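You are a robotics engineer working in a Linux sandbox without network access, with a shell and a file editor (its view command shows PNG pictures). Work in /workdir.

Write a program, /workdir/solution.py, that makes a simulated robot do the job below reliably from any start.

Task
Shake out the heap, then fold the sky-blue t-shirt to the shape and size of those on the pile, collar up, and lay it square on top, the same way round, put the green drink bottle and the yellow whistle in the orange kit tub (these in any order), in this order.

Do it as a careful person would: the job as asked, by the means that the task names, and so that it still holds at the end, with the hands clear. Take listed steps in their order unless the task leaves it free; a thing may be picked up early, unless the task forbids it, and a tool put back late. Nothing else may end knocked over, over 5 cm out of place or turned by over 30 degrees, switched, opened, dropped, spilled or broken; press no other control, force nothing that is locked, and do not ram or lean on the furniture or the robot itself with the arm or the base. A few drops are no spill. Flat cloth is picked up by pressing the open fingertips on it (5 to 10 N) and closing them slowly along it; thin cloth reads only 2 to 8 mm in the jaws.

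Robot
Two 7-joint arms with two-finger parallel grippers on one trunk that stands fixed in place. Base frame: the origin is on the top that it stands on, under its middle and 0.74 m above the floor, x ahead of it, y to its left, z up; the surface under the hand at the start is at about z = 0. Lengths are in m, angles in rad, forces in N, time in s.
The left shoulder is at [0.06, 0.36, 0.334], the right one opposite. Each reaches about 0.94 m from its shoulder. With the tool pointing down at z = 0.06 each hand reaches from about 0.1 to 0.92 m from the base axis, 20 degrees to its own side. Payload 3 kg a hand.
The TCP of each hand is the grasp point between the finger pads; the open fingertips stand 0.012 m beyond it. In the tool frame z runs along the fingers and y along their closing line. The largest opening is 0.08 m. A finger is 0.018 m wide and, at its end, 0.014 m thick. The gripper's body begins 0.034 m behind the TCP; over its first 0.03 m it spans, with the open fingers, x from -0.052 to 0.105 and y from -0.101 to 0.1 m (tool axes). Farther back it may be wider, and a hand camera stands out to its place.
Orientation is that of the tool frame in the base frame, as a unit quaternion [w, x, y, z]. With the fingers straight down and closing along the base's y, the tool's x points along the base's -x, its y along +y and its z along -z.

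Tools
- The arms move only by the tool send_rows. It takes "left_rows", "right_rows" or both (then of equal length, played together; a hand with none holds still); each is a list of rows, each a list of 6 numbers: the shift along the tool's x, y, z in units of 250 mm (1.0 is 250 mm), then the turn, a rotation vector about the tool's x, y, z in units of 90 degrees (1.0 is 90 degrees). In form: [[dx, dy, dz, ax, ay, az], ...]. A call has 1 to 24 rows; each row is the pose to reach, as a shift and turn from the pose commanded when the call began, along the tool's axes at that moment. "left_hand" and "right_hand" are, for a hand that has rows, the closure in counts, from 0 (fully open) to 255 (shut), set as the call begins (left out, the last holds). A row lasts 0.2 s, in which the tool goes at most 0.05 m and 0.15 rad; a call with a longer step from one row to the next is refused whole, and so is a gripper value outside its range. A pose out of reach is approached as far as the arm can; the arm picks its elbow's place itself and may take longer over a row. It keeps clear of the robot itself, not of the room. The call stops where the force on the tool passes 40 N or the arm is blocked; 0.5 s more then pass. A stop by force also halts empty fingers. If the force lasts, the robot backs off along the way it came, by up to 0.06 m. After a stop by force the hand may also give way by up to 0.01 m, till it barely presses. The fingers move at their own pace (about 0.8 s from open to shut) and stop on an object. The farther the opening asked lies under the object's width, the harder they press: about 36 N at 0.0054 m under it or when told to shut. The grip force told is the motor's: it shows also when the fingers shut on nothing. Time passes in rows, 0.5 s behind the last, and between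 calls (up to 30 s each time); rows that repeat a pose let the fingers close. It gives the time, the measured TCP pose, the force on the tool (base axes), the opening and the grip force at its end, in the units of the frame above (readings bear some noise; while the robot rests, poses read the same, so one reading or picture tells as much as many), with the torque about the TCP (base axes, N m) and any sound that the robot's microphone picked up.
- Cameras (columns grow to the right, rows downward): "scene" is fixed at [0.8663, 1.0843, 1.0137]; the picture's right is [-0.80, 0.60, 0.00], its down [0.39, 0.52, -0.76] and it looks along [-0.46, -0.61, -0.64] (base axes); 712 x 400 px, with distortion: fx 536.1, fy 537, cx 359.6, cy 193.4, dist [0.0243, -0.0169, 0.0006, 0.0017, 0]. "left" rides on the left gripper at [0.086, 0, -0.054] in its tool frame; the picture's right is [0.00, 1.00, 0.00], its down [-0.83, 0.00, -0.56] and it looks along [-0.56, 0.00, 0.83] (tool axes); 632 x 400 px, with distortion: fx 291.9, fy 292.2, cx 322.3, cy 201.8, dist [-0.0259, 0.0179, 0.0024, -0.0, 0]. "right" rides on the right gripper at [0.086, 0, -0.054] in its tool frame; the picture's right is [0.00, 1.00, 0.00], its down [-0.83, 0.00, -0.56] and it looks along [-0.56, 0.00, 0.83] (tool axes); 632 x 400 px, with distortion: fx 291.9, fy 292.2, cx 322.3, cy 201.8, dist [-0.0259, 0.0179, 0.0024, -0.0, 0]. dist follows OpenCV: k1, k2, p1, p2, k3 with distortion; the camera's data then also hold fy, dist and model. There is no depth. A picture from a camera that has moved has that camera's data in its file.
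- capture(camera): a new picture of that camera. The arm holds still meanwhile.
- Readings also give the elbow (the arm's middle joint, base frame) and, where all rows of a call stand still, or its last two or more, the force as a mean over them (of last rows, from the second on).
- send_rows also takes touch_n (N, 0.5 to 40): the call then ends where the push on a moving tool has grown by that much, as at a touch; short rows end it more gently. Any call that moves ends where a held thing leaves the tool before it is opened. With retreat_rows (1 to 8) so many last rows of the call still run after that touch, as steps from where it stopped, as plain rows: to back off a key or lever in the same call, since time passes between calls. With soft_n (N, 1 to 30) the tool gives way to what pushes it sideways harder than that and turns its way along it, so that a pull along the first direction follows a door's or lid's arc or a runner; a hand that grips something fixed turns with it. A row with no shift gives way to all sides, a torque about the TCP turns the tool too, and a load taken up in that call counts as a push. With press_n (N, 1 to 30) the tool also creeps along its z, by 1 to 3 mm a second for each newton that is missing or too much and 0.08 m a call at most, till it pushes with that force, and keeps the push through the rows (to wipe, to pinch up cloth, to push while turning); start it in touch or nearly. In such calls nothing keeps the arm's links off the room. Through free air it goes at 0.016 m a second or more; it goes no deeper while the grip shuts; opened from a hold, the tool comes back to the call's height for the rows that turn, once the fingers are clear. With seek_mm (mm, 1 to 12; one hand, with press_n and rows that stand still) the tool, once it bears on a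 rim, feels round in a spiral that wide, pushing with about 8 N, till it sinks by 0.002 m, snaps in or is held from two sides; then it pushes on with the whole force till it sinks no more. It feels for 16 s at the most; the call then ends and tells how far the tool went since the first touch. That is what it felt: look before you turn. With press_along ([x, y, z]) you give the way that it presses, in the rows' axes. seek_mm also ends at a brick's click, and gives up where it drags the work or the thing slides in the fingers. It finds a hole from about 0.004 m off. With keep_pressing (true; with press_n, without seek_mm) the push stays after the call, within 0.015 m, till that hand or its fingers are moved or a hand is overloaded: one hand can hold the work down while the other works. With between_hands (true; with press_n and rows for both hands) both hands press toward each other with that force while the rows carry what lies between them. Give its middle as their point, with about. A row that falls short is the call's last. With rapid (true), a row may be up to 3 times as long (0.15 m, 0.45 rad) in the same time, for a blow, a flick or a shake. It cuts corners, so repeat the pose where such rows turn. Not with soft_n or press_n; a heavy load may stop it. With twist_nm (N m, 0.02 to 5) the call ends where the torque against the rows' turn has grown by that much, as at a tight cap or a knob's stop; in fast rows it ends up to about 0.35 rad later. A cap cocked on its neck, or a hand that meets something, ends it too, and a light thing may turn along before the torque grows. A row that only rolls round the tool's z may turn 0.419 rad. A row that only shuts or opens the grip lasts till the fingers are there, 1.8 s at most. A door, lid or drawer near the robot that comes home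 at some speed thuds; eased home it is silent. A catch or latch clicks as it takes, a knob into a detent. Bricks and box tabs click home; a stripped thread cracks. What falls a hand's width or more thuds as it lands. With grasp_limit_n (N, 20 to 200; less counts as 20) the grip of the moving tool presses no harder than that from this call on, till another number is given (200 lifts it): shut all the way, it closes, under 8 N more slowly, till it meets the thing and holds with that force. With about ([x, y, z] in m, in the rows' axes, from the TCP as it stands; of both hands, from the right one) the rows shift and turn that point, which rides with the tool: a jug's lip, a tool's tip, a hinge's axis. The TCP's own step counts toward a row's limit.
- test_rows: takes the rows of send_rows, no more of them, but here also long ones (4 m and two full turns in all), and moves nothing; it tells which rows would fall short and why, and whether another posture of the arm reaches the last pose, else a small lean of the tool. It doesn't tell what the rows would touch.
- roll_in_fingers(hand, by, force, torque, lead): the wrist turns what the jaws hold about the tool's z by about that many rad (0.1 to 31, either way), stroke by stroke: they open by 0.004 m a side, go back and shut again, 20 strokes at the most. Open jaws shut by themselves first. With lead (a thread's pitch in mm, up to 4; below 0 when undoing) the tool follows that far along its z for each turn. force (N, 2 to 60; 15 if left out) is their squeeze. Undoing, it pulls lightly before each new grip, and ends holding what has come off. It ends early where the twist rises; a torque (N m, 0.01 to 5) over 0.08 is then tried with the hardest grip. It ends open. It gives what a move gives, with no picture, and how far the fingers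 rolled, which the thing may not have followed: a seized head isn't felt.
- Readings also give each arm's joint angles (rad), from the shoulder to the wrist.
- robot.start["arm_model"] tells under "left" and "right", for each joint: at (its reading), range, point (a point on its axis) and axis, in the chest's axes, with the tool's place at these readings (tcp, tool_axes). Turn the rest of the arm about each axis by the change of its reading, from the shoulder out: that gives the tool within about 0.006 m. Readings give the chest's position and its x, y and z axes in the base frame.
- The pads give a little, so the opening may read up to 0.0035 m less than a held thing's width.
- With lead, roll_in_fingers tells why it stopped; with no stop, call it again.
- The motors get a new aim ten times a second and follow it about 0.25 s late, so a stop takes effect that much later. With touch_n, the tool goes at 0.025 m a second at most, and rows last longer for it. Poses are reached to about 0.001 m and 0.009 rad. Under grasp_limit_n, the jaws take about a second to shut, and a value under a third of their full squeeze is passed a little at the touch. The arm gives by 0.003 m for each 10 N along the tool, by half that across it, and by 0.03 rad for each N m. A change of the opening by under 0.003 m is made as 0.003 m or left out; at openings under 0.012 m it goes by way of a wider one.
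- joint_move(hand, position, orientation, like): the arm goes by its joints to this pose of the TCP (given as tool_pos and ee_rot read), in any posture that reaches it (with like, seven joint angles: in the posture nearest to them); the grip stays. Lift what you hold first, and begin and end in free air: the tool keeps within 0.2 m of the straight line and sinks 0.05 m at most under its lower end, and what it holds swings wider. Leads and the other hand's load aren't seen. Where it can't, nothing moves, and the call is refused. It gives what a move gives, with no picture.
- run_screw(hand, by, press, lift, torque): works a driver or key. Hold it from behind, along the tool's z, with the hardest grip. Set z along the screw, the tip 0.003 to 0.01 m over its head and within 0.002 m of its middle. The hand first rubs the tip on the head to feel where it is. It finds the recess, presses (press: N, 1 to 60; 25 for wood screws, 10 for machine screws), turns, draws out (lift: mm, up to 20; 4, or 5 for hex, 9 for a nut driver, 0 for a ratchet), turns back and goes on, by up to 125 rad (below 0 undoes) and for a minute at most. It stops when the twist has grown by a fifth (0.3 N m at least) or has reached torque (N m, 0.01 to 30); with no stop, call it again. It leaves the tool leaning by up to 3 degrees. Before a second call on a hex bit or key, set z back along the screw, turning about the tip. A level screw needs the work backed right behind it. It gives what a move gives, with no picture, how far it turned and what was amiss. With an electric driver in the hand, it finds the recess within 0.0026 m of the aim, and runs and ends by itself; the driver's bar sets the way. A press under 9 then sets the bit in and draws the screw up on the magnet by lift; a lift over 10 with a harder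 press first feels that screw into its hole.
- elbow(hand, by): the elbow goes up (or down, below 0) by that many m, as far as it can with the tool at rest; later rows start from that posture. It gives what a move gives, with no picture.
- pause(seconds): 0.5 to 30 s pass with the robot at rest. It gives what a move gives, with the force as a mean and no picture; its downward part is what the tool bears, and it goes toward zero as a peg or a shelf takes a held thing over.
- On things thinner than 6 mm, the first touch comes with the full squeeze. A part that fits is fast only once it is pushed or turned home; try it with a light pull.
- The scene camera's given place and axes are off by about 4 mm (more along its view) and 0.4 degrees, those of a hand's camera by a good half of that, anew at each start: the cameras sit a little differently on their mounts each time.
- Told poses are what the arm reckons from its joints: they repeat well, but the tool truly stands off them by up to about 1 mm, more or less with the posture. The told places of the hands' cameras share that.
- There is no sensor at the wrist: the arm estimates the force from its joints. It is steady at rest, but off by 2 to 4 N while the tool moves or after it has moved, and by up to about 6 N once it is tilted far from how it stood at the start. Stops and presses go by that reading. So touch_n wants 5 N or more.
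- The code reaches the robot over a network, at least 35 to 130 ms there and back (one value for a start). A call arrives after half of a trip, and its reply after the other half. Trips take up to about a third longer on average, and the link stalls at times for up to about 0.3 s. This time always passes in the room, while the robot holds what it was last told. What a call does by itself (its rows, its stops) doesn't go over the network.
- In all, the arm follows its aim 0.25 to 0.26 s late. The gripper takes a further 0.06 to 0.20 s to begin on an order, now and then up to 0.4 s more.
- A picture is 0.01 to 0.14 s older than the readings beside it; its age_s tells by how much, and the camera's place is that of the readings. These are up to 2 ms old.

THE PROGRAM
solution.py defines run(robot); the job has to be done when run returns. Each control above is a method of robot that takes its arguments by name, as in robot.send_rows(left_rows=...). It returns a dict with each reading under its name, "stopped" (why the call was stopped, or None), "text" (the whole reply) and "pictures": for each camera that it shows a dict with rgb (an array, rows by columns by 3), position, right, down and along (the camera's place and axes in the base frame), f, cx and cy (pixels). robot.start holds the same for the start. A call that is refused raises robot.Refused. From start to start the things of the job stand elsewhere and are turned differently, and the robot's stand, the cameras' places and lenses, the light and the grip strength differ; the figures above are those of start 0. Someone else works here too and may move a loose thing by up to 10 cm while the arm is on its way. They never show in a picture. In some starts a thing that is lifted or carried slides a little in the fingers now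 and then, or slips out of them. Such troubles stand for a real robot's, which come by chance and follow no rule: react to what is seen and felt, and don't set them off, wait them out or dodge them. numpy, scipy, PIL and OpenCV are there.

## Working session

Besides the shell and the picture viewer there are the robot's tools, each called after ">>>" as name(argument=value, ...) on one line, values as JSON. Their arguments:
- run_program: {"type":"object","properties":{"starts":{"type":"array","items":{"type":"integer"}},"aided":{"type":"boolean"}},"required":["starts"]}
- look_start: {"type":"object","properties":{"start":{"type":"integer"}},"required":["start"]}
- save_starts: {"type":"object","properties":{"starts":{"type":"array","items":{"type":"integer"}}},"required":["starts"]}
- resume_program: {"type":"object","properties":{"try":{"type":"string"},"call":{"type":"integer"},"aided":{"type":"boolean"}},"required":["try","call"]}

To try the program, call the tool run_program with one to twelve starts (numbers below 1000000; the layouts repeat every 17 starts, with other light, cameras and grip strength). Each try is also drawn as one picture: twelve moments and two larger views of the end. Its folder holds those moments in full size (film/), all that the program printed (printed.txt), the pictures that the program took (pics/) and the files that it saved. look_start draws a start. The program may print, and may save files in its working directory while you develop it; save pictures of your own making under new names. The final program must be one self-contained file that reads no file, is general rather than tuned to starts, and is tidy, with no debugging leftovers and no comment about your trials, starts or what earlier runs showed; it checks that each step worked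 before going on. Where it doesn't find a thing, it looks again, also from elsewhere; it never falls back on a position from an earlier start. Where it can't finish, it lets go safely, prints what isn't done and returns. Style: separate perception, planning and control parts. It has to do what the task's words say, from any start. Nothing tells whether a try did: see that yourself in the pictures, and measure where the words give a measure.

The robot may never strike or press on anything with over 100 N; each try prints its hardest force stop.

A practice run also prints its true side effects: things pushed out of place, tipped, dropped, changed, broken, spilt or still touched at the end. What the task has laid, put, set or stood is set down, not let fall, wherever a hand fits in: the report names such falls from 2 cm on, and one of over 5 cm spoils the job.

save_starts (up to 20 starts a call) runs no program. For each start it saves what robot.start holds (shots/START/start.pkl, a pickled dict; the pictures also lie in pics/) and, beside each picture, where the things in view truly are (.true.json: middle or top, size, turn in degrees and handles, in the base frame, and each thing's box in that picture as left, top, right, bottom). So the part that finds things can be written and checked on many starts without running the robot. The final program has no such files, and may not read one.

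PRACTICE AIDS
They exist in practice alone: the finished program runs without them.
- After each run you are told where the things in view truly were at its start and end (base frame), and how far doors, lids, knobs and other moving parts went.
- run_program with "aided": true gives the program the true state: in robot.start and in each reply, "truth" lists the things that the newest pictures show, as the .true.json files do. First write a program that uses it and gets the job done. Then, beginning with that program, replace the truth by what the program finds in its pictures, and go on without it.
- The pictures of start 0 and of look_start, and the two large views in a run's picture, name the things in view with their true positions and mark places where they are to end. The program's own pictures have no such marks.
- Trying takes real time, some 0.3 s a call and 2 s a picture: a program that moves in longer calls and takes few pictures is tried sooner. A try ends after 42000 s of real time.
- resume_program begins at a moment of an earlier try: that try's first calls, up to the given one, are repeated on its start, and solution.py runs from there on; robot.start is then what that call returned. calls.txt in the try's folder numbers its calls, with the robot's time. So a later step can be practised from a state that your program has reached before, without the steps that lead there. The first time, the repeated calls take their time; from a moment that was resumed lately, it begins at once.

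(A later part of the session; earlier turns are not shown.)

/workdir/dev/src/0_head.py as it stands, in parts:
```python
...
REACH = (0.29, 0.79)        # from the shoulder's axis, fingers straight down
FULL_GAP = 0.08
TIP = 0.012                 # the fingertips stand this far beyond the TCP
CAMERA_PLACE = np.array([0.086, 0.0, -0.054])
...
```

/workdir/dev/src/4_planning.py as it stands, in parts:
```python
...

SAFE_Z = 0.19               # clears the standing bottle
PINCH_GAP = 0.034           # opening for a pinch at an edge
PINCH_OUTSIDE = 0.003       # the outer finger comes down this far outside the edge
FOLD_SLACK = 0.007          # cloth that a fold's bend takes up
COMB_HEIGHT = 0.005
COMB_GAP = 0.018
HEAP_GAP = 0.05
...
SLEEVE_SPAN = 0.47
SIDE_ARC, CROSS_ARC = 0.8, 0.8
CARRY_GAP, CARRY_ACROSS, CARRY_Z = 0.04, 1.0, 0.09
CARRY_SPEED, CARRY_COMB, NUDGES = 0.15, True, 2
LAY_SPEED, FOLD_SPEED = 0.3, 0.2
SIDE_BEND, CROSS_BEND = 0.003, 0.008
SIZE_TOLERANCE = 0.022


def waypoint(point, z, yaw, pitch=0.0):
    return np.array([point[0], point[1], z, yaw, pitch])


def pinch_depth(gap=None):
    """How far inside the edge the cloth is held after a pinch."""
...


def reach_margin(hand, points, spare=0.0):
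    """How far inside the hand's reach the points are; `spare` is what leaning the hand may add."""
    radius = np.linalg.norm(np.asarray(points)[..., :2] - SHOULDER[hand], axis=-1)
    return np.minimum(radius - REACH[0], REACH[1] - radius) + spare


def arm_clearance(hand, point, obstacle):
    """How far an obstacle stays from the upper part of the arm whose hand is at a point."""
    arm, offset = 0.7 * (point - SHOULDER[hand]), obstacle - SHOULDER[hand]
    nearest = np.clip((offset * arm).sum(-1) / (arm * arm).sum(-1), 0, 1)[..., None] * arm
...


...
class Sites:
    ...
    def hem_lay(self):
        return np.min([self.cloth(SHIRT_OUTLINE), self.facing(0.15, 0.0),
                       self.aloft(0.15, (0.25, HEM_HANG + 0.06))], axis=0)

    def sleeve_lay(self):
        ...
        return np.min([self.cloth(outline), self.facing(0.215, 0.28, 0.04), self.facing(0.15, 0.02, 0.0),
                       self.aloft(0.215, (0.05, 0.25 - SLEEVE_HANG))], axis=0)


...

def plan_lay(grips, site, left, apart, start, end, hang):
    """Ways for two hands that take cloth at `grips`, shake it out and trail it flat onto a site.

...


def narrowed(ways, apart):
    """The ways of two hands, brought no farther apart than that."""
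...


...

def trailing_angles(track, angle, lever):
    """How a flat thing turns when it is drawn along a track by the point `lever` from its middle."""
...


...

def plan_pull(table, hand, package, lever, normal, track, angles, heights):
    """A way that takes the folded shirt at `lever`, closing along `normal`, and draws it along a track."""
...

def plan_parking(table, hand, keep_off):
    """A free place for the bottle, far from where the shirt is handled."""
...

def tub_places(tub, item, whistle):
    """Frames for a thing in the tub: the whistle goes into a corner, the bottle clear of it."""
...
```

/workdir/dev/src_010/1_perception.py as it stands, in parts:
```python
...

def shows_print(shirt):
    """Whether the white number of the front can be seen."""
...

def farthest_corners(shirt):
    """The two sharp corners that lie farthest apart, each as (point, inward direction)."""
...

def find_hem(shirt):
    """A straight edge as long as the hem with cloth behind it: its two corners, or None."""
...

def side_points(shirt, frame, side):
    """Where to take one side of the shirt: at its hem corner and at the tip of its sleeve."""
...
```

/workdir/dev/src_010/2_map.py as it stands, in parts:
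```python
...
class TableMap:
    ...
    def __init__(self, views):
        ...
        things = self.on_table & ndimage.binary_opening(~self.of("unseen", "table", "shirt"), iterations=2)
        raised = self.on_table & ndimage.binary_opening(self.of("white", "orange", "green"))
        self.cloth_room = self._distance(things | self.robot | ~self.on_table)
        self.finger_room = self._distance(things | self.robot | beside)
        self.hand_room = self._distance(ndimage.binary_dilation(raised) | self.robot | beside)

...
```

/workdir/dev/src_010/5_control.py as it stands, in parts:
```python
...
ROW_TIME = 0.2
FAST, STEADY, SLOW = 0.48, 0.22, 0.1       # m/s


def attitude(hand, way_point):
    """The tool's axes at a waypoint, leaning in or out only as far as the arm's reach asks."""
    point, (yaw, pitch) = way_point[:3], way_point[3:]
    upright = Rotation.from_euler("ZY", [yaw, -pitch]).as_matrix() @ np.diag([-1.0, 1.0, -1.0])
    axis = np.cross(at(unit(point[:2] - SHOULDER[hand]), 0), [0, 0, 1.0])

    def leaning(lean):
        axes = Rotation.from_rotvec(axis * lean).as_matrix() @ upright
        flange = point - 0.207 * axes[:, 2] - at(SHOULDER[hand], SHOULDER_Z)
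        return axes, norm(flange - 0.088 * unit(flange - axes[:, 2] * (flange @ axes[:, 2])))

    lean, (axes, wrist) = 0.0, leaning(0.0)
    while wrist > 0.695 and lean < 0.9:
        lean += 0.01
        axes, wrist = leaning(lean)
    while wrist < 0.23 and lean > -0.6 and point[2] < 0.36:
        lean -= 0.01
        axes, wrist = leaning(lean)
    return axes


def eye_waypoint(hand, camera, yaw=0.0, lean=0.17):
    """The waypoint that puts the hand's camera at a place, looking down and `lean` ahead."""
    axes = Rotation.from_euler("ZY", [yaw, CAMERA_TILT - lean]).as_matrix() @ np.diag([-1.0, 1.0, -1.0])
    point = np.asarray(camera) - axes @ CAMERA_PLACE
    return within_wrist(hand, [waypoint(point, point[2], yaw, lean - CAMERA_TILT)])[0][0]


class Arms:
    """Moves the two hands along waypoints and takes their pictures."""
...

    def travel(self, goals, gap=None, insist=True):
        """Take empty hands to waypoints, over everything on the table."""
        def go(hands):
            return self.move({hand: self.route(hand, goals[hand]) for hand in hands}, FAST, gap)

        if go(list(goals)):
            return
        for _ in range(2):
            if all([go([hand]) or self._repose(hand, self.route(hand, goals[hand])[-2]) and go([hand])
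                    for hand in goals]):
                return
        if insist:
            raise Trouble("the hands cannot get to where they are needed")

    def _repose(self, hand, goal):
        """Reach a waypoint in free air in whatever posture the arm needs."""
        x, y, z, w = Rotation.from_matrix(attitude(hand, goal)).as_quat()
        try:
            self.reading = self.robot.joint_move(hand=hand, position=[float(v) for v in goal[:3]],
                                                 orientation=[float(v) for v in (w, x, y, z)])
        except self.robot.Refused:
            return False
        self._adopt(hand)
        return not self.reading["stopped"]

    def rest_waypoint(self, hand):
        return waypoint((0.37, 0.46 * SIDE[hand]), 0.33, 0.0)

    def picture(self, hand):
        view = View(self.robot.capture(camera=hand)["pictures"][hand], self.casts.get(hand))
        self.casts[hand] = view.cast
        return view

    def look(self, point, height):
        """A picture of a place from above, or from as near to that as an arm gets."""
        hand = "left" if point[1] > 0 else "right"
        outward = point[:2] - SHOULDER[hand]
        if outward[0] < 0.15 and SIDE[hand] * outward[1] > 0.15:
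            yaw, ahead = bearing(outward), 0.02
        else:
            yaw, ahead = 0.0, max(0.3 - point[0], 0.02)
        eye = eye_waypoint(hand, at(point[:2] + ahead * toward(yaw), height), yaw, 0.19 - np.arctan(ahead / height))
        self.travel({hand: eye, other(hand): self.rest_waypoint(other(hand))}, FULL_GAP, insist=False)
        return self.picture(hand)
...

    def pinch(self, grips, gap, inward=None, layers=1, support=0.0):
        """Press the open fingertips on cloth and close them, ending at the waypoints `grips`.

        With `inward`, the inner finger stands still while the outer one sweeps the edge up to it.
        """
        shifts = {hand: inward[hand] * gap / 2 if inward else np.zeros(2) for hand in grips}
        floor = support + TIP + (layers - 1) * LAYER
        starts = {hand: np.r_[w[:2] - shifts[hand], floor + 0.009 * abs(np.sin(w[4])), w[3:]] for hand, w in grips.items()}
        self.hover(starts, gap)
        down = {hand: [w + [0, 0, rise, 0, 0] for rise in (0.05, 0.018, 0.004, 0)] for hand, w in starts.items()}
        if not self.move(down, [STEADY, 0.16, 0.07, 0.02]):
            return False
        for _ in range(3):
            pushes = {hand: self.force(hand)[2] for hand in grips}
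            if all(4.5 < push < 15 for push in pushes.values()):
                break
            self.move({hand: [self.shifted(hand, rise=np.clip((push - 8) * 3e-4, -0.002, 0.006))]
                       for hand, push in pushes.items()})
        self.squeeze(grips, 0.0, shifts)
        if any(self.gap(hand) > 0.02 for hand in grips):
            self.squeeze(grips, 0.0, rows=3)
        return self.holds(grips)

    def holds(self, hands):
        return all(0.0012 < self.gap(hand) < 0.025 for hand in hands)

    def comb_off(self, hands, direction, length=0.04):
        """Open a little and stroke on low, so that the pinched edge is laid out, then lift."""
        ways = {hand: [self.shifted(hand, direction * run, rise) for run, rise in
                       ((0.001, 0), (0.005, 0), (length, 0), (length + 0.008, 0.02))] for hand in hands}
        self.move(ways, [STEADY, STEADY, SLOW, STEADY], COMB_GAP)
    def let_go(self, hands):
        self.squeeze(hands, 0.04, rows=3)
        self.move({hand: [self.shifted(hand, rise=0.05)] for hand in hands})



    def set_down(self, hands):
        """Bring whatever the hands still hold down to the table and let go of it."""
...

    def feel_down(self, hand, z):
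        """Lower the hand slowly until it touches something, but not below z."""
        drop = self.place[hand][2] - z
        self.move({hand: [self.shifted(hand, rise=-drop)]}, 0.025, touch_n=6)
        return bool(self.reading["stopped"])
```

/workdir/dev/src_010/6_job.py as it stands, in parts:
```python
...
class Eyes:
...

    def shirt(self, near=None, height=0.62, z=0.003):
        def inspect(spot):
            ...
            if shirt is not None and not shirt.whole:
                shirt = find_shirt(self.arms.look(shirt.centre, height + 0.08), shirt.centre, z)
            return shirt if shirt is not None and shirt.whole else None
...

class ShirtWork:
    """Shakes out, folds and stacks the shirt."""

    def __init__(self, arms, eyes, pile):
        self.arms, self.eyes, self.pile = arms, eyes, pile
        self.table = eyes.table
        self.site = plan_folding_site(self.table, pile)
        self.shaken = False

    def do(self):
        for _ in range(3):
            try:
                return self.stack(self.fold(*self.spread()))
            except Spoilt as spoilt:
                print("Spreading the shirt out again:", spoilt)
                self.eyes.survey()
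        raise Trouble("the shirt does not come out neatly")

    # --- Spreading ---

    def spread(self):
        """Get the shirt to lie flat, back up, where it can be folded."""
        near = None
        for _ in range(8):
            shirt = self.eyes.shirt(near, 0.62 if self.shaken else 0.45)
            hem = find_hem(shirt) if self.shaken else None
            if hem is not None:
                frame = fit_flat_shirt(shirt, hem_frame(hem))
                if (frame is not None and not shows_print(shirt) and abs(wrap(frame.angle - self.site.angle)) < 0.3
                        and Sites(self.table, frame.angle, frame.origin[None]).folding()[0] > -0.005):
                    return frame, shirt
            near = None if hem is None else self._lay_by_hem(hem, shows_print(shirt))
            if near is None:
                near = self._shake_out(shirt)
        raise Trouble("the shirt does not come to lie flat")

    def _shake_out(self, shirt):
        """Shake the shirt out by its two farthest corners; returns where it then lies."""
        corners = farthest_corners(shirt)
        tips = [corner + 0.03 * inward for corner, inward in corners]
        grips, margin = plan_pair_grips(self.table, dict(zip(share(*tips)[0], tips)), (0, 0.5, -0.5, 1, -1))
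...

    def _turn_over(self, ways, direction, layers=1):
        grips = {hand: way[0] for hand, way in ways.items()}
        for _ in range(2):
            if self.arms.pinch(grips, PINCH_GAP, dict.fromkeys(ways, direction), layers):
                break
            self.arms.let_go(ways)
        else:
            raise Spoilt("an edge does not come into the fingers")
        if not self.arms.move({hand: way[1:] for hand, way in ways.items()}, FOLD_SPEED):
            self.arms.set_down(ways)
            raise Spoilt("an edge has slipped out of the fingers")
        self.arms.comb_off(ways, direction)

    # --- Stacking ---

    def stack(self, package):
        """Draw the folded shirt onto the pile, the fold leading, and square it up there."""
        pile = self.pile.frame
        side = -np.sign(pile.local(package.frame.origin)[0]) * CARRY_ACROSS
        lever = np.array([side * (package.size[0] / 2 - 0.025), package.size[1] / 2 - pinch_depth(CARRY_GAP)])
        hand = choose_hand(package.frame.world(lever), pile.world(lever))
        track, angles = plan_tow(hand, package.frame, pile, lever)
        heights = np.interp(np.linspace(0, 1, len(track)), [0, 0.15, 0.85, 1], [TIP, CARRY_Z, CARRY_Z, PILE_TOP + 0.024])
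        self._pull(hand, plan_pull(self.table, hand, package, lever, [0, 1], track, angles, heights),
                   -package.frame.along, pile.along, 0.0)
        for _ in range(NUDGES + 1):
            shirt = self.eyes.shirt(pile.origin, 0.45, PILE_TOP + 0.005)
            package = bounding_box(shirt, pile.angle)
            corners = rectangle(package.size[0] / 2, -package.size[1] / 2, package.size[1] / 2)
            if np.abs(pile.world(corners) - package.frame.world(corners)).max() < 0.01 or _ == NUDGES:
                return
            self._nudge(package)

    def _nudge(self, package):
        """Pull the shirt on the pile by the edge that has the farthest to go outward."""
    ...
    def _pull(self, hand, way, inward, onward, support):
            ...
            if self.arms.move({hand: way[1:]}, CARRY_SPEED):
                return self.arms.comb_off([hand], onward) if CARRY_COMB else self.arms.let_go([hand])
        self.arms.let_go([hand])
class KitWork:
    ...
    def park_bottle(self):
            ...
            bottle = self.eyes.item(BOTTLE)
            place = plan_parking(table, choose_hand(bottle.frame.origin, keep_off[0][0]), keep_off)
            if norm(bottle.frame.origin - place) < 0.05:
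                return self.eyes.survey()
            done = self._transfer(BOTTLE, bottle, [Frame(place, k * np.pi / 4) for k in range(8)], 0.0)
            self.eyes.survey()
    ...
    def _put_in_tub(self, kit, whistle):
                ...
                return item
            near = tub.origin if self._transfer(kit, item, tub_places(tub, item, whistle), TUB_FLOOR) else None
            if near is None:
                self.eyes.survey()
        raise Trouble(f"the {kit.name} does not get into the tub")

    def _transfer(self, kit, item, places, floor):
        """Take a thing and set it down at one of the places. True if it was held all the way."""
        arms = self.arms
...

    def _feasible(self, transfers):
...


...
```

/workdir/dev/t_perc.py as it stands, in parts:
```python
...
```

```bash
cd /workdir; python3 - <<'EOF'
def sub(p,pairs):
    s=open(p).read()
    for a,b in pairs:
        assert s.count(a)==1,(p,a,s.count(a))
        s=s.replace(a,b)
    open(p,'w').write(s)
def cut(p,a,b,new):
    s=open(p).read(); i=s.index(a); j=s.index(b,i) if b else len(s)
    open(p,'w').write(s[:i]+new+s[j:])

sub('dev/src/2_map.py',[('''        raised = self.on_table & ndimage.binary_opening(self.of("white", "orange", "green"))
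''','''        # The hand's body just clears the pile's rounded edge.
        raised = self.on_table & (ndimage.binary_dilation(ndimage.binary_opening(self.of("orange", "green")))
                                  | ndimage.binary_erosion(self.of("white"), iterations=3))
'''),("self._distance(ndimage.binary_dilation(raised) | self.robot | beside)","self._distance(raised | self.robot | beside)")])

P='dev/src/4_planning.py'
cut(P,"SAFE_Z = 0.19","def waypoint",'''SAFE_Z = 0.19               # clears the standing bottle
PINCH_Z = TIP + 0.0013      # the fingertips bear on one layer of cloth, but never on the bare table
PINCH_GAP = 0.034           # opening for a pinch at an edge
PINCH_OUTSIDE = 0.003       # the outer finger comes down this far outside the edge
PINCH_GIVE = 0.0017
FOLD_SLACK = 0.007          # cloth that a fold's bend takes up
COMB_HEIGHT = 0.005
COMB_GAP = 0.018
COMB_LENGTH = 0.04
HEAP_GAP = 0.05
HEM_HANG = 0.43             # how far the shirt hangs down from its hem
SLEEVE_HANG = 0.34          # ... and from its sleeves
LAY_LEAD = 0.03
WIDEST_SPAN = 0.56
SIDE_ARC, CROSS_ARC = 0.95, 0.8
CARRY_GAP, CARRY_ACROSS, CARRY_LEAD, CARRY_DROOP, CARRY_END_Z = 0.04, 0.0, 0.02, 0.03, 0.026
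CARRY_SPEED, CARRY_COMB, NUDGES = 0.12, 0.04, 2
LAY_SPEED, FOLD_SPEED = 0.3, 0.2
SIDE_BEND, CROSS_BEND = 0.005, 0.012
SIZE_TOLERANCE = 0.022


''')
cut(P,"def reach_margin","def arm_clearance",'''def reach_margin(hand, points, spare=0.0):
    """How far inside the hand's reach the points are; `spare` is what leaning the hand may add."""
    points = np.asarray(points)[..., :2]
    own, foreign = (np.linalg.norm(points - SHOULDER[h], axis=-1) for h in (hand, other(hand)))
    free = np.min([own - REACH[0], REACH[1] - own, foreign - SHOULDER_ROOM], axis=0) + spare
    return np.minimum(free, np.linalg.norm(points, axis=-1) - TRUNK_ROOM)


''')
sub('dev/src/0_head.py',[("FULL_GAP = 0.08\n","SHOULDER_ROOM = 0.24        # what a wrist keeps from the other shoulder's axis\nTRUNK_ROOM = 0.14           # ... and from the trunk's\nFULL_GAP = 0.08\n")])
sub(P,[("self.aloft(0.15, (0.25, HEM_HANG + 0.06))","self.aloft(0.15, (0.25, pinch_depth() + HEM_HANG + LAY_LEAD))"),
       ("self.aloft(0.215, (0.05, 0.25 - SLEEVE_HANG))","self.aloft(0.215, (0.05, 0.28 - SLEEVE_HANG - LAY_LEAD))")])
cut(P,"def plan_lay","def narrowed",'''def plan_lay(grips, site, apart, end, direction, hang):
    """Ways for two hands that take cloth at `grips`, shake it out and trail it flat onto a site.

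    The hands travel in the `direction` (a sign) along the site and stop at `end`; `apart` is their
    distance before and after the stretch. The stages: pinch, lift, stretch, shake, lay.
    """
    points, left = {hand: grip[:2] for hand, grip in grips.items()}, left_side(site)
    first, last = pair_axis(points["left"], points["right"]), pair_axis(site.world([left, 0]), site.world([-left, 0]))
    middle, span = (points["left"] + points["right"]) / 2, norm(points["left"] - points["right"])

    def station(t):
        return site.world([0, end - direction * (1 - t) * (hang + LAY_LEAD)])

    over, top = station(0.3), hang + 0.06
    turns = np.linspace(0, 1, 2 + int(abs(last - first) / 0.3))[1:]
    lift = [facing_pair(middle, first, span, 0.12), facing_pair(middle, first, apart[0], hang + 0.02)]
    lift += [facing_pair(middle + t * (over - middle), first + t * (last - first), apart[0], top) for t in turns]
    shake = [facing_pair(over, last, apart[1], top + rise) for rise in (0.09, -0.01, 0.08, 0.0)]
    lay = [facing_pair(station(t), last, apart[1], z)
           for t, z in ((0, hang + 0.03), (0.9, 0.058), (1, TIP + COMB_HEIGHT + LAYER))]
    stages = [[grips], lift, [facing_pair(over, last, apart[1], top)], shake + lay]
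    ways = pair_ways([pair for stage in stages for pair in stage])
    ends = np.cumsum([len(stage) for stage in stages])
    return [{hand: way[end - len(stage):end] for hand, way in ways.items()} for stage, end in zip(stages, ends)]


''')
cut(P,"def trailing_angles","def plan_pull",'''def plan_carry(table, package, support, goal):
    """The hand and its way that lifts the folded shirt by its fold and trails it down on the pile."""
    length = package.size[1]
    side = -np.sign(goal.local(package.frame.origin)[0]) * CARRY_ACROSS
    lever = np.array([side * (package.size[0] / 2 - 0.025), length / 2 - pinch_depth(CARRY_GAP)])
    hand = choose_hand(package.frame.world(lever), goal.world(lever))
    tail = np.array([-side * package.size[0] / 2, -length / 2]) - lever
    hang = norm(tail) + TIP + CARRY_DROOP
    back = unit(tail) * (hang + CARRY_LEAD)
    top = PILE_TOP + hang + 0.02
    first, last = package.frame.world(lever + 0.5 * back), goal.world(lever + back)
    track = [(package.frame.world(lever), support + TIP, 0), (package.frame.world(lever + 0.1 * back), support + 0.06, 0),
             (first, top, 0), ((first + last) / 2, top, 0.5), (last, top, 1),
             (goal.world(lever + 0.08 * back), PILE_TOP + CARRY_END_Z + 0.02, 1), (goal.world(lever), PILE_TOP + CARRY_END_Z, 1)]
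    turn = wrap(goal.angle - package.frame.angle)
    ways = [within_wrist(hand, [waypoint(point, z, package.frame.angle + grip + t * whole) for point, z, t in track])
            for whole in (turn, turn - 2 * np.pi * np.sign(turn)) for grip in (-np.pi / 2, np.pi / 2)]

    def merit(choice):
        way, margin = choice
        outward = way[-1, :2] - SHOULDER[hand]
        facing = np.cos(way[-1, 3] - bearing(outward)) * (norm(outward) < REACH[0])
        return (min(0.1 * margin, table.hand_clearance(way[0, :2], way[0, 3]) + 0.02, 0.015)
                + 0.01 * facing - 0.001 * abs(way[-1, 3] - way[0, 3]))

    return hand, max(ways, key=merit)[0]


''')
cut(P,"def plan_parking","def tub_places",'''def plan_parking(table, bottle, tub, keep_off):
    """A free place for the bottle, far from where the shirt is handled."""
    spots = table.xy[table.of("table") & table.on_table]
    margins = [table.room(table.cloth_room, spots) - 0.065, table.room(table.hand_room, spots) - 0.11, spots[:, 0] - 0.2]
    margins += [np.linalg.norm(spots - point, axis=1) - distance for point, distance in keep_off]
    merits = [np.minimum(np.min(margins + [reach_margin(hand, spots) - 0.01], axis=0), 0.015)
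              + min(reach_margin(hand, bottle, 0.02), 0) + 0.01 * (hand == choose_hand(tub)) for hand in HANDS]
    return spots[np.argmax(np.max(merits, axis=0) + 0.15 * np.abs(spots[:, 1] - table.middle[1]))]


''')

C='dev/src/5_control.py'
cut(C,"def attitude","def eye_waypoint",'''def attitude(hand, way_point):
    """The tool's axes at a waypoint, leaning in or out only as far as the arm's reach asks."""
    point, (yaw, pitch) = way_point[:3], way_point[3:]
    upright = Rotation.from_euler("ZY", [yaw, -pitch]).as_matrix() @ np.diag([-1.0, 1.0, -1.0])
    axis = np.cross(at(unit(point[:2] - SHOULDER[hand]), 0), [0, 0, 1.0])

    def leaning(lean):
        axes = Rotation.from_rotvec(axis * lean).as_matrix() @ upright
        flange = point - 0.207 * axes[:, 2]
        arm = flange - at(SHOULDER[hand], SHOULDER_Z)
        wrist = norm(arm - 0.088 * unit(arm - axes[:, 2] * (arm @ axes[:, 2])))
        return axes, wrist, norm(flange[:2] - SHOULDER[other(hand)])

    lean, (axes, wrist, room) = 0.0, leaning(0.0)
    while (wrist > 0.7 or room < SHOULDER_ROOM - 0.02) and lean < 0.9:
        lean += 0.01
        axes, wrist, room = leaning(lean)
    while wrist < 0.224 and lean > -0.6 and point[2] < 0.36:
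        lean -= 0.01
        axes, wrist, room = leaning(lean)
    return axes


def fingertip_dip(hand, way_point, gap):
    """How much lower than those of an upright hand the fingertips reach at a waypoint."""
    return np.abs(attitude(hand, way_point)[2]) @ [0.009, gap / 2 + 0.014, TIP] - TIP


''')
cut(C,"    def travel","    def picture",'''    def travel(self, goals, gap=None, insist=True):
        """Take empty hands to waypoints, over everything on the table; a hand with none goes to rest."""
        def go(hands):
            return self.move({hand: self.route(hand, goals[hand]) for hand in hands}, FAST, gap)

        resting = {hand: self.rest_waypoint(hand) for hand in HANDS if hand not in goals}
        goals = {**{h: w for h, w in resting.items() if norm(w - self.place[h]) > 0.02}, **goals}
        for hand in HANDS:
            if np.abs(self.reading[hand + "_joint angles"])[[0, 2]].max() > 1.9:
                self._unwind(hand)
        if not goals or go(list(goals)):
            return
        for attempt in range(2):
            if all([go([hand]) for hand in goals]):
                return
            for hand in HANDS:
                self._unwind(hand)
        if insist:
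            raise Trouble("the hands cannot get to where they are needed")

    def _unwind(self, hand):
        """Take an empty hand to its rest, with the elbow straight up."""
        rest = self.rest_waypoint(hand)
        if not self.move({hand: [self.raised(hand, 0.25)]}, FAST) and self.place[hand][2] < 0.12:
            return
        x, y, z, w = Rotation.from_matrix(attitude(hand, rest)).as_quat()
        try:
            self.reading = self.robot.joint_move(hand=hand, position=[float(v) for v in rest[:3]],
                                                 orientation=[float(v) for v in (w, x, y, z)], like=REST_POSTURE)
        except self.robot.Refused:
            self.move({hand: self.route(hand, rest)}, FAST)
        self._adopt(hand)

    def rest_waypoint(self, hand):
        return waypoint((0.36, 0.43 * SIDE[hand]), 0.5, 0.0)

''')
sub(C,[("FAST, STEADY, SLOW = 0.48, 0.22, 0.1       # m/s\n","FAST, STEADY, SLOW, CREEP = 0.48, 0.22, 0.1, 0.01       # m/s\nREST_POSTURE = [-0.23, -0.6, 0.0, 2.1, 0.0, 0.7, -0.23]\n"),
 ("yaw, ahead = 0.0, max(0.3 - point[0], 0.02)","yaw, ahead = 0.0, max(0.27 - point[0], -0.03)"),
 ("yaw, ahead = bearing(outward), 0.02","yaw, ahead = bearing(outward), 0.0"),
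 ("0.19 - np.arctan(ahead / height)","0.13 - np.arctan(ahead / height)"),
 ("self.travel({hand: eye, other(hand): self.rest_waypoint(other(hand))}, FULL_GAP, insist=False)","self.travel({hand: eye}, FULL_GAP, insist=False)")])
cut(C,"    def pinch","    def holds",'''    def pinch(self, grips, gap, inward=None, layers=1, support=0.0):
        """Press the open fingertips on cloth and close them, ending at the waypoints `grips`.

        With `inward`, the inner finger stands still while the outer one sweeps the edge up to it.
        """
        shifts = {hand: inward[hand] * gap / 2 if inward else np.zeros(2) for hand in grips}
        starts = {hand: np.r_[w[:2] - shifts[hand], support + PINCH_Z, w[3:]] for hand, w in grips.items()}
        floors = {hand: w[2] + fingertip_dip(hand, w, gap) for hand, w in starts.items()}
        self.hover(starts, gap)
        down = {hand: [np.r_[w[:2], floors[hand] + (layers - 1) * LAYER + rise, w[3:]] for rise in (0.05, 0.02, 0.006, 0)]
                for hand, w in starts.items()}
        self.move(down, [STEADY, 0.15, 0.05, CREEP])
        for _ in range(3):
            # The arm gives like a spring: aiming this far under where it stands makes about 6 N.
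            rises = {hand: max(self.pose(hand)[0][2] - PINCH_GIVE, floors[hand]) - self.place[hand][2] for hand in grips}
            if max(np.abs(list(rises.values()))) < 0.001:
                break
            self.move({hand: [self.shifted(hand, rise=rise)] for hand, rise in rises.items()}, 0.012)
        if not self.squeeze(grips, 0.0, shifts) or any(self.gap(hand) > 0.02 for hand in grips):
            self.squeeze(grips, 0.0, rows=3)
        return self.holds(grips)

''')
sub(C,[("def comb_off(self, hands, direction, length=0.04):","def comb_off(self, hands, direction, length=None):"),
 ('''then lift."""
''','''then lift."""
        length = COMB_LENGTH if length is None else length
'''),
 ('''rise=0.05)] for hand in hands})



''','''rise=0.05)] for hand in hands})

'''),
 ("self.move({hand: [self.shifted(hand, rise=-drop)]}, 0.025, touch_n=6)","self.move({hand: [self.shifted(hand, rise=-drop)]}, speed, touch_n=6)"),
 ("def feel_down(self, hand, z):","def feel_down(self, hand, z, speed=0.025):")])
EOF
```

```text
(no output)
```

```bash
cd /workdir; cat > dev/ed.py <<'EOF'
def sub(p,pairs):
    s=open(p).read()
    for a,b in pairs:
        assert s.count(a)==1,(p,a,s.count(a))
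        s=s.replace(a,b)
    open(p,'w').write(s)
def cut(p,a,b,new):
    s=open(p).read(); assert s.count(a)==1,(a,s.count(a)); i=s.index(a); j=s.index(b,i) if b else len(s)
    open(p,'w').write(s[:i]+new+s[j:])
H,E,MAP,K,P,C,J=['/workdir/dev/src/'+n for n in ('0_head.py','1_perception.py','2_map.py','3_kit.py','4_planning.py','5_control.py','6_job.py')]
EOF
cd dev; python3 - <<'EOF'
from ed import *
cut(E,"def shows_print","def farthest_corners",'''def shows_print(shirt, hem):
    """Whether the foot of the white number, which is on the front, shows at its place above the hem."""
    top = shirt.top
    across, along = np.moveaxis(hem.local(top.xy), -1, 0)
    zone = (np.abs(across) < 0.05) & (along > 0.16) & (along < 0.243)
    pale = zone & ~top.mask("shirt") & ~top.mask("table") & (top.light > np.median(top.light[shirt.patch]) + 0.1)
    return ndimage.binary_opening(pale, iterations=2).sum() * top.cell ** 2 > 1.5e-4


''')
sub(E,[("def find_hem(shirt):",'''def neighbouring_corners(shirt):
    """Two pairs of corners: each of the farthest two, with the corner that stands out most beside them."""
    ends = farthest_corners(shirt)
    line = Frame(ends[0][0], bearing(ends[1][0] - ends[0][0]))
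    i, _, inward = max(shirt.corners(0.014, 0.3), key=lambda corner: abs(line.local(shirt.outline[corner[0]])[0]))
    ends.sort(key=lambda end: -norm(end[0] - shirt.outline[i]))
    return [[end, (shirt.outline[i], inward)] for end in ends]


def find_hem(shirt):'''),
("def side_points(",'''def fit_folded_side(shirt, frame, across):
    """The frame, shifted and turned so that the edge of the side folded in runs at `across`."""
    local = frame.local(shirt.outline)
    edge = local[(np.abs(local[:, 0] - across) < 0.045) & (local[:, 1] > 0.05) & (local[:, 1] < 0.36)]
    if len(edge) < 100:
        return None
    slope, offset = np.polyfit(edge[:, 1], edge[:, 0], 1)
    return Frame(frame.world([offset - across, 0]), frame.angle - slope)


def side_points(''')])

cut(J,"class ShirtWork","    def _turn_over",'''class ShirtWork:
    """Shakes out, folds and stacks the shirt."""

    def __init__(self, arms, eyes, pile):
        self.arms, self.eyes, self.pile = arms, eyes, pile
        self.table = eyes.table
        self.shakes = 0

    def do(self):
        for _ in range(3):
            try:
                return self.stack(self.fold(*self.spread()))
            except Spoilt as spoilt:
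                print("Spreading the shirt out again:", spoilt)
                self.eyes.survey()
        raise Trouble("the shirt does not come out neatly")

    # --- Spreading ---

    def spread(self):
        """Get the shirt to lie flat, back up, where it can be folded."""
        near = None
        for _ in range(10):
            shirt = self.eyes.shirt(near, 0.66 if self.shakes else 0.45)
            corners, near = find_hem(shirt) if self.shakes else None, None
            if corners is not None:
                front_up = shows_print(shirt, hem_frame(corners))
                frame = None if front_up else fit_flat_shirt(shirt, hem_frame(corners))
                if frame is not None and Sites(self.table, frame.angle, frame.origin[None]).folding()[0] > -0.03:
                    return frame, shirt
                near = self._lay_by_hem(corners, front_up)
            if near is None:
                near = self._shake_out(shirt)
        raise Trouble("the shirt does not come to lie flat")

    def _shake_out(self, shirt):
        """Shake the shirt out by two of its corners; returns where it then lies."""
        pairs = [farthest_corners(shirt)]
        for corners in neighbouring_corners(shirt) * (self.shakes % 2) + pairs:
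            tips = [corner + 0.03 * inward for corner, inward in corners]
            grips, margin = plan_pair_grips(self.table, dict(zip(share(*tips)[0], tips)), (0, 0.5, -0.5, 1, -1))
            if margin > 0:
                break
        else:
            return self._drag(corners)
        site = plan_first_site(self.table)
        stages = plan_lay(grips, site, (min(norm(tips[0] - tips[1]), 0.4), WIDEST_SPAN), 0.28, 1, SLEEVE_HANG)
        if not self._pinch_both(stages[0], HEAP_GAP):
            return shirt.centre
        self._hang_and_lay(*stages[1:])
        self.arms.let_go(HANDS)
        self.shakes += 1
        return site.world([0, 0.16])

    def _drag(self, corners):
        hand, way = plan_heap_drag(self.table, corners)
        held = self.arms.pinch({hand: way[0]}, HEAP_GAP) and self.arms.move({hand: way[1:]})
        self.arms.let_go([hand])
        return way[-4 if held else 0][:2]

    def _lay_by_hem(self, corners, front_up):
        """Lay the shirt back up by its hem; returns where it then lies, or None if out of reach."""
        hem = hem_frame(corners)
        points = {side: corner + pinch_depth() * hem.along - side * CORNER_INSET * hem.across
                  for side, corner in zip((-1, 1), corners)}
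        left = left_side(hem)
        grips, margin = plan_pair_grips(self.table, {"left": points[left], "right": points[-left]})
        if margin < -0.02:
            return None
        site = plan_folding_site(self.table, -left if front_up else left)
        apart = max(norm(points[1] - points[-1]), 2 * (HEM_HALF - CORNER_INSET) - 0.012)
        stages = plan_lay(grips, site, (apart, apart), pinch_depth(), -1, HEM_HANG)
        if not self._pinch_both(stages[0], PINCH_GAP, dict.fromkeys(HANDS, hem.along)):
            return hem.world([0, 0.2])
        self._hang_and_lay(*stages[1:])
        self.arms.comb_off(HANDS, -site.along)
        return site.world([0, 0.2])

    def _pinch_both(self, ways, gap, inward=None, layers=1):
        """Both hands take cloth where their ways begin, or neither does."""
        if self.arms.pinch({hand: way[0] for hand, way in ways.items()}, gap, inward, layers):
            return True
        self.arms.let_go(HANDS)
        return False

    def _hang_and_lay(self, lift, stretch, lay):
        """Lift the held shirt, draw it taut, shake it and lay it; what has slipped is trailed down too."""
        arms = self.arms
        lifted = arms.move(lift, FAST) and arms.holds(HANDS)
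        if lifted and norm(stretch["left"][0] - lift["left"][-1]) > 0.005:
            arms.move(stretch, 0.025, touch_n=6)
            lay = narrowed(lay, norm(arms.place["left"][:2] - arms.place["right"][:2]) - 0.018)
        else:
            lay = narrowed(lay, norm(lift["left"][-1][:2] - lift["right"][-1][:2]))
        if not (lifted and arms.move(lay, [FAST] * 5 + [LAY_SPEED, STEADY])):
            if not arms.move({hand: way[-2:] for hand, way in lay.items()}):
                arms.set_down(HANDS)

    # --- Folding ---

    def fold(self, frame, shirt):
        """Fold both sides in and the collar end over the hem; returns the folded shirt's box."""
        width, length = self.pile.size
        for side in (1, -1):
            crease = width / 2 - SIDE_BEND
            edges = side_points(shirt, frame, side)
            self._turn_over(plan_side_fold(self.table, frame, side, edges, crease), -side * frame.across)
            shirt = self.eyes.shirt(frame.world([0, 0.2]), z=0.005)
            frame = fit_folded_side(shirt, frame, side * (crease + 0.002))
            if frame is None or np.percentile(side * frame.local(shirt.points)[:, 0], 99.8) > crease + 0.025:
                raise Spoilt("a side is not folded in")
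        strip = bounding_box(shirt, frame.angle)
        edges = [edge_point(shirt, strip.frame, 1, 1, side * max(strip.size[0] / 2 - 0.017, 0.076)) for side in (-1, 1)]
        crease = strip.size[1] / 2 - length + CROSS_BEND
        self._turn_over(plan_cross_fold(strip.frame, edges, crease), -strip.frame.along, 2)
        shirt = self.eyes.shirt(strip.frame.world([0, crease - length / 2]), 0.42, 0.008)
        package = bounding_box(shirt, strip.frame.angle)
        if np.abs(package.size - self.pile.size).max() > SIZE_TOLERANCE:
            raise Spoilt("the folded shirt is not of the pile's size")
        return package

''')
cut(J,"    def _turn_over","    def _nudge",'''    def _turn_over(self, ways, direction, layers=1):
        if not any(self._pinch_both(ways, PINCH_GAP, dict.fromkeys(ways, direction), layers) for _ in range(2)):
            raise Spoilt("an edge does not come into the fingers")
        if not self.arms.move({hand: way[1:] for hand, way in ways.items()}, FOLD_SPEED):
            self.arms.set_down(ways)
            raise Spoilt("an edge has slipped out of the fingers")
        self.arms.comb_off(ways, direction)

    # --- Stacking ---

    def stack(self, package):
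        """Hang the folded shirt by its fold, trail it down on the pile, and square it up there."""
        pile = self.pile.frame
        self._carry(package, 0.0, pile)
        for _ in range(NUDGES + 1):
            package = self._on_pile()
            corners = rectangle(package.size[0] / 2, -package.size[1] / 2, package.size[1] / 2)
            if np.abs(pile.world(corners) - package.frame.world(corners)).max() < 0.01 or _ == NUDGES:
                return package
            self._nudge(package)

    def _on_pile(self):
        return bounding_box(self.eyes.shirt(self.pile.frame.origin, 0.45, PILE_TOP + 0.005), self.pile.frame.angle)

    def _carry(self, package, support, goal):
        hand, way = plan_carry(self.table, package, support, goal)
        if (self.arms.pinch({hand: way[0]}, CARRY_GAP, {hand: -package.frame.along}, 3, support)
                and self.arms.move({hand: way[1:]}, [0.15, STEADY, STEADY, 0.15, CARRY_SPEED, 0.08]) and CARRY_COMB):
            return self.arms.comb_off([hand], goal.along, CARRY_COMB)
        self.arms.set_down([hand])

''')
sub(J,[("return self.arms.comb_off([hand], onward) if CARRY_COMB else self.arms.let_go([hand])","return self.arms.comb_off([hand], onward, 0.02)"),
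       ("def shirt(self, near=None, height=0.62, z=0.003):","def shirt(self, near=None, height=0.66, z=0.003):"),
       ("shirt.centre, height + 0.08)","shirt.centre, height + 0.06)"),
       ("place = plan_parking(table, choose_hand(bottle.frame.origin, keep_off[0][0]), keep_off)","place = plan_parking(table, bottle.frame.origin, keep_off[0][0], keep_off)"),
       ('''[Frame(place, k * np.pi / 4) for k in range(8)], 0.0)''','''any_way_round(place), 0.0)'''),
       ('''            near = tub.origin if self._transfer(kit, item, tub_places(tub, item, whistle), TUB_FLOOR) else None
            if near is None:
                self.eyes.survey()
''','''            done = self._transfer(kit, item, tub_places(tub, item, whistle), TUB_FLOOR)
            if done is None:
                self._transfer(kit, item, any_way_round(self.eyes.table.middle), 0.0)
            near = tub.origin if done else None
            if near is None:
                self.eyes.survey()
'''),
       ('''        """Take a thing and set it down at one of the places. True if it was held all the way."""
        arms = self.arms
        hand, (grasp, release) = self._feasible(plan_transfers(self.eyes.table, item, places))
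''','''        """Take a thing to one of the places. True if it was held all the way, None if no hand can do it."""
        arms = self.arms
        transfer = self._feasible(plan_transfers(self.eyes.table, item, places))
        if transfer is None:
            return None
        hand, (grasp, release) = transfer
'''),
       ("if arms.feel_down(hand, item.z if kit is BOTTLE else TIP - 0.002):","if arms.feel_down(hand, *((item.z,) if kit is BOTTLE else (TIP - 0.002, 0.012))):")])
cut(J,"    def _feasible","def run(",'''    def _feasible(self, transfers):
        """The first of the transfers that the robot says it can make, trying the best few of each hand."""
        self.arms.travel({})
        tried = dict.fromkeys(HANDS, 0)
        up = [0, 0, 0.09, 0, 0]
        for hand, way in transfers:
            tried[hand] += 1
            if tried[hand] <= 8 and self.arms.can_follow(hand, [way[0] + up, way[0], way[0] + up, way[1] + up, way[1]]):
                return hand, way
        return None


''')
sub(J,[("arms.travel({hand: arms.rest_waypoint(hand) for hand in HANDS}, FULL_GAP)","arms.travel({}, FULL_GAP, insist=False)")])
sub(P,[("def tub_places(",'''def any_way_round(point):
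    return [Frame(point, k * np.pi / 4) for k in range(8)]


def tub_places(''')])
EOF
cd ..; sh dev/build.sh; cat > dev/t_hem.py <<'EOF'
import sys,re; sys.path.insert(0,'/workdir/dev')
from t_perc import *
ims=[]
for d in sys.argv[1:]:
    caps=[l for l in open(d+'/log.txt') if l.startswith('[')]; V=iter(views(d)); last=''
    for l in caps:
        w=l.split()
        if w[1]=='capture':
            v=next(V)
            if 'spread' in w[-1] and last and ('_lay_by_hem' in last or '_shake_out' in last or 'set_down' in last) and 'pinch' not in last:
                s=find_shirt(v,(0.43,0))
                if s is None: continue
                im,px=canvas(v,s.centre,0.33,195); h=find_hem(s); t=''
                if h:
                    cv2.line(im,px(h[0]),px(h[1]),(0,255,255),1); F=hem_frame(h); t='P' if shows_print(s,F) else ''; t+=' flat' if fit_flat_shirt(s,F) else ''
                else:
                    for p,n in farthest_corners(s): cv2.line(im,px(p),px(p+n*0.03),(0,0,255),2)
                    for p,n in neighbouring_corners(s)[0]: cv2.circle(im,px(p),4,(0,255,0),1)
                cv2.putText(im,v.name.split('start')[1].replace('/pics','')+' '+t,(4,12),0,0.4,(0,255,255),1); ims.append(im)
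            last=''
        elif 'travel' not in w[1]: last=w[1]
cv2.imwrite('/workdir/viz/a.png',grid(ims,8)); print(len(ims))
EOF
python3 dev/t_hem.py runs/010_start*
```

```text
Traceback (most recent call last):
  File "/workdir/dev/t_hem.py", line 22, in <module>
    cv2.imwrite('/workdir/viz/a.png',grid(ims,8)); print(len(ims))
                                     ~~~~^^^^^^^
  File "/workdir/dev/crop.py", line 13, in grid
    ims=list(ims)+[np.zeros_like(ims[0])]*(-len(ims)%c)
                                 ~~~^^^
IndexError: list index out of range
```

View /workdir/viz/a.png

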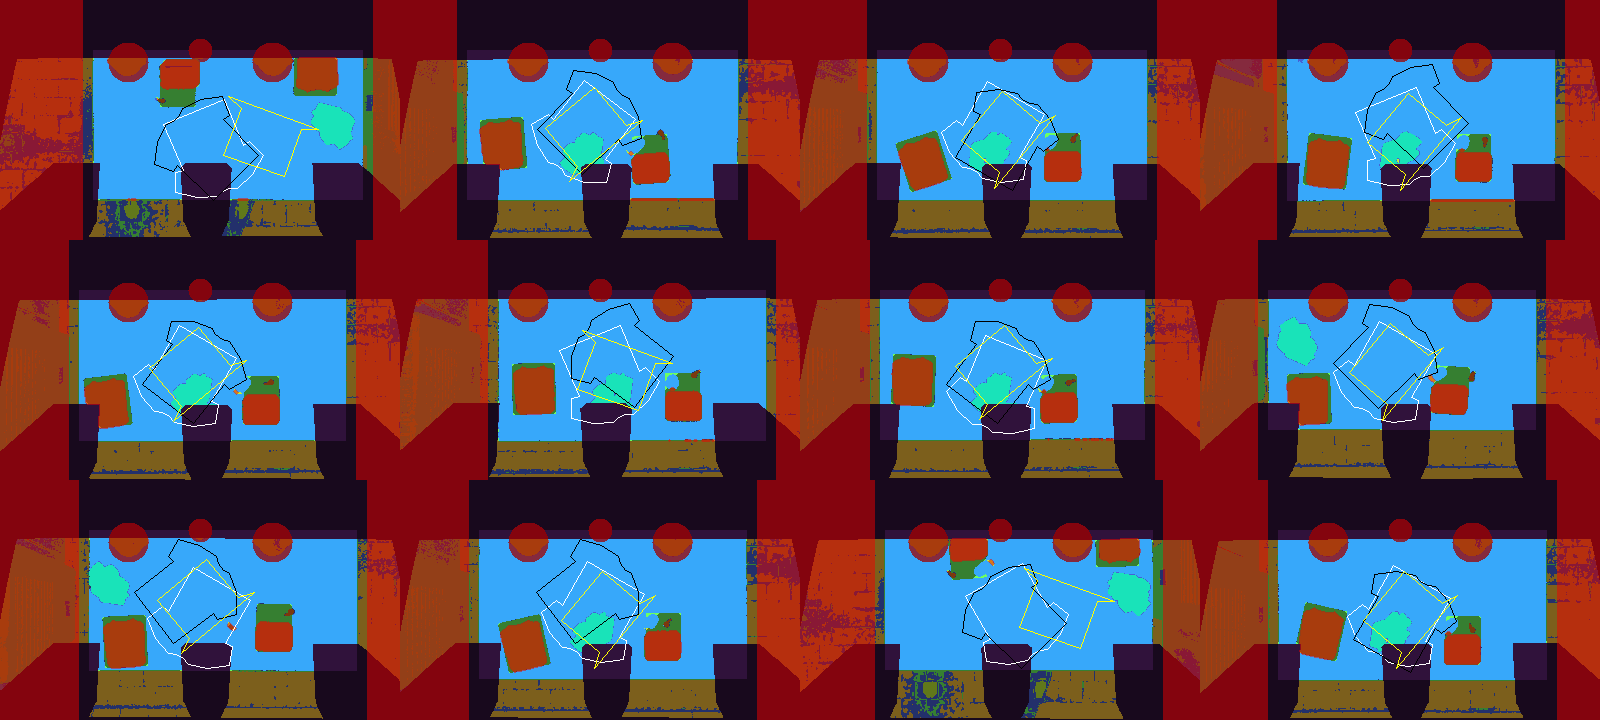

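```bash
cd /workdir; sed -i "s/if 'spread' in w\[-1\] and last/if 'shirt' in w[-1] and last/" dev/t_hem.py; python3 dev/t_hem.py runs/010_start*
```

```text
52
```

View /workdir/viz/a.png

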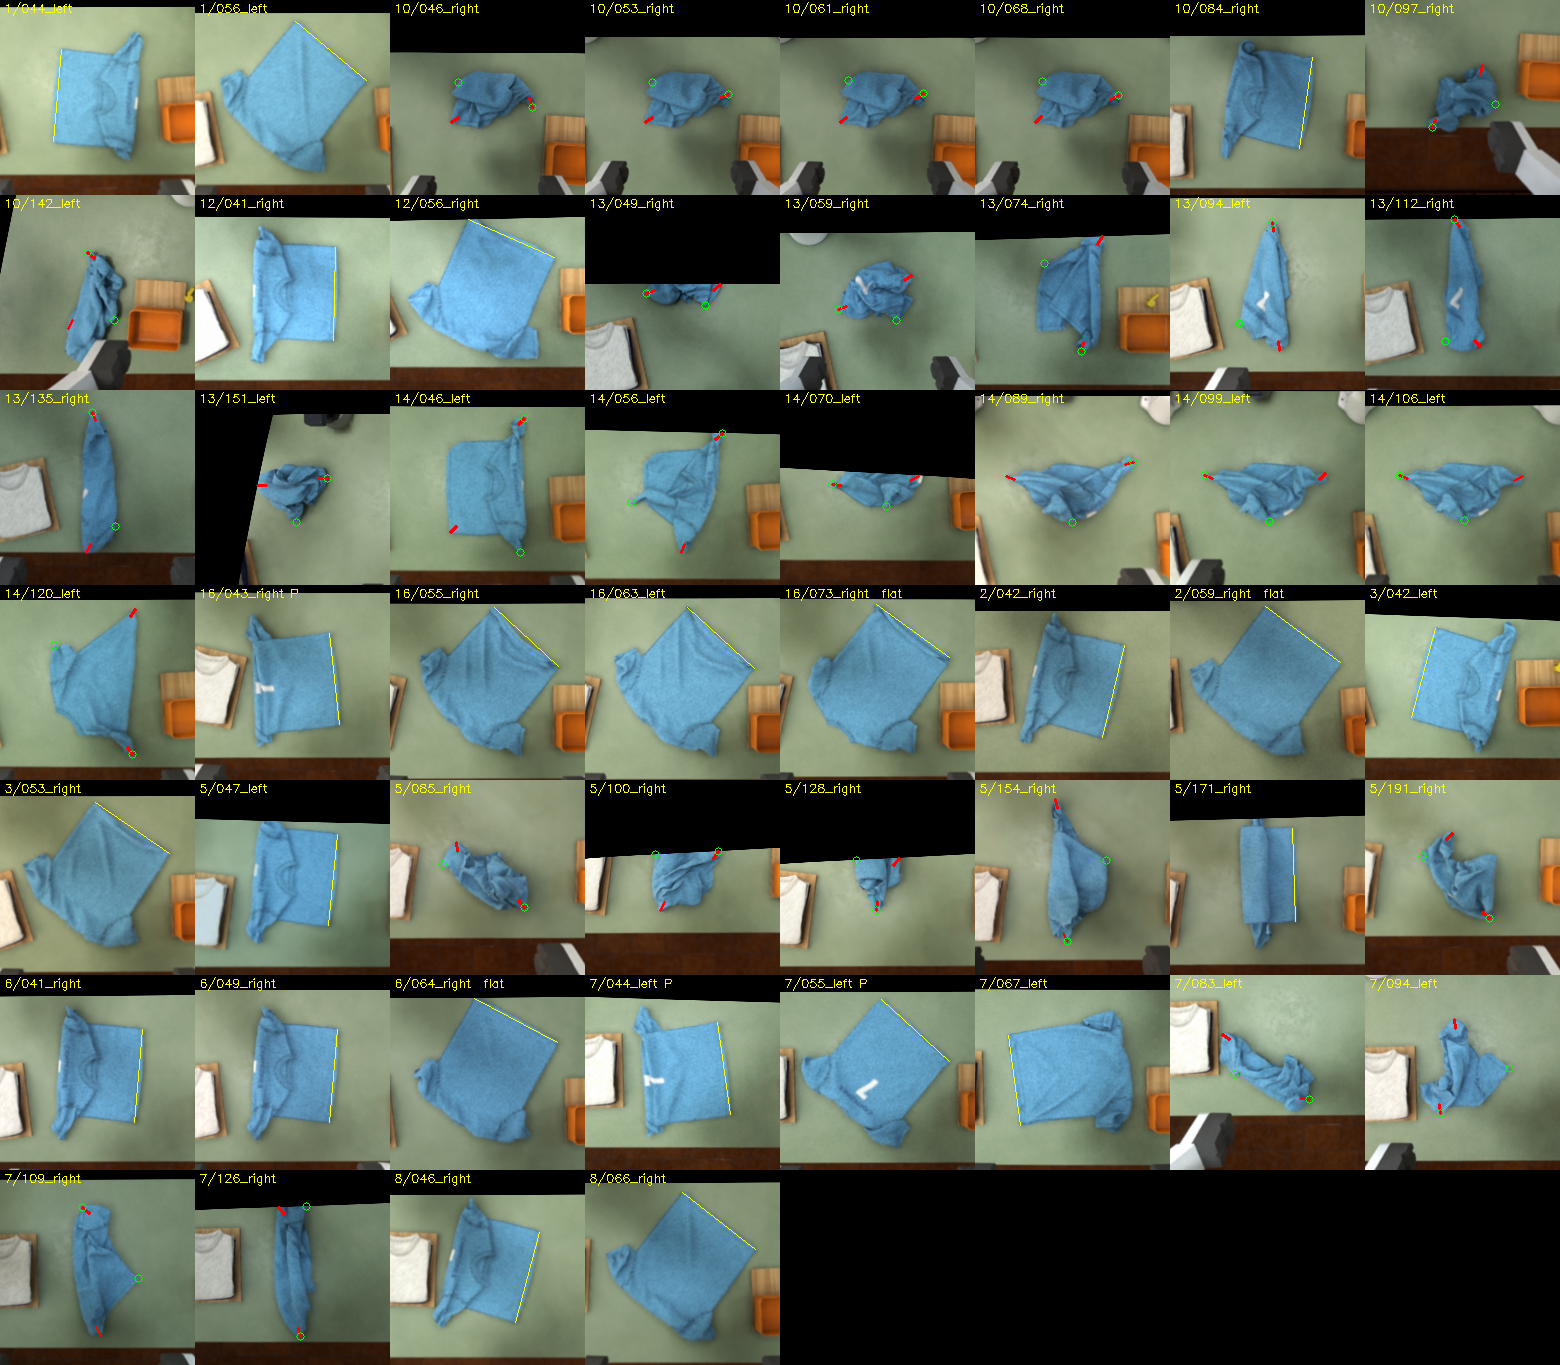

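```bash
cd /workdir/dev; python3 - <<'EOF'
from t_perc import *
v=[v for v in views('/workdir/runs/010_start14') if '046' in v.name][0]
s=find_shirt(v,(0.43,0))
for i,t,n in s.corners(0.03,0.4): print(s.outline[i].round(3),round(t,2))
EOF
```

```text
[0.307 0.023] 0.48
[ 0.346 -0.023] 0.59
[ 0.613 -0.016] 1.26
[0.68  0.219] 2.05
[0.226 0.233] 1.58
```

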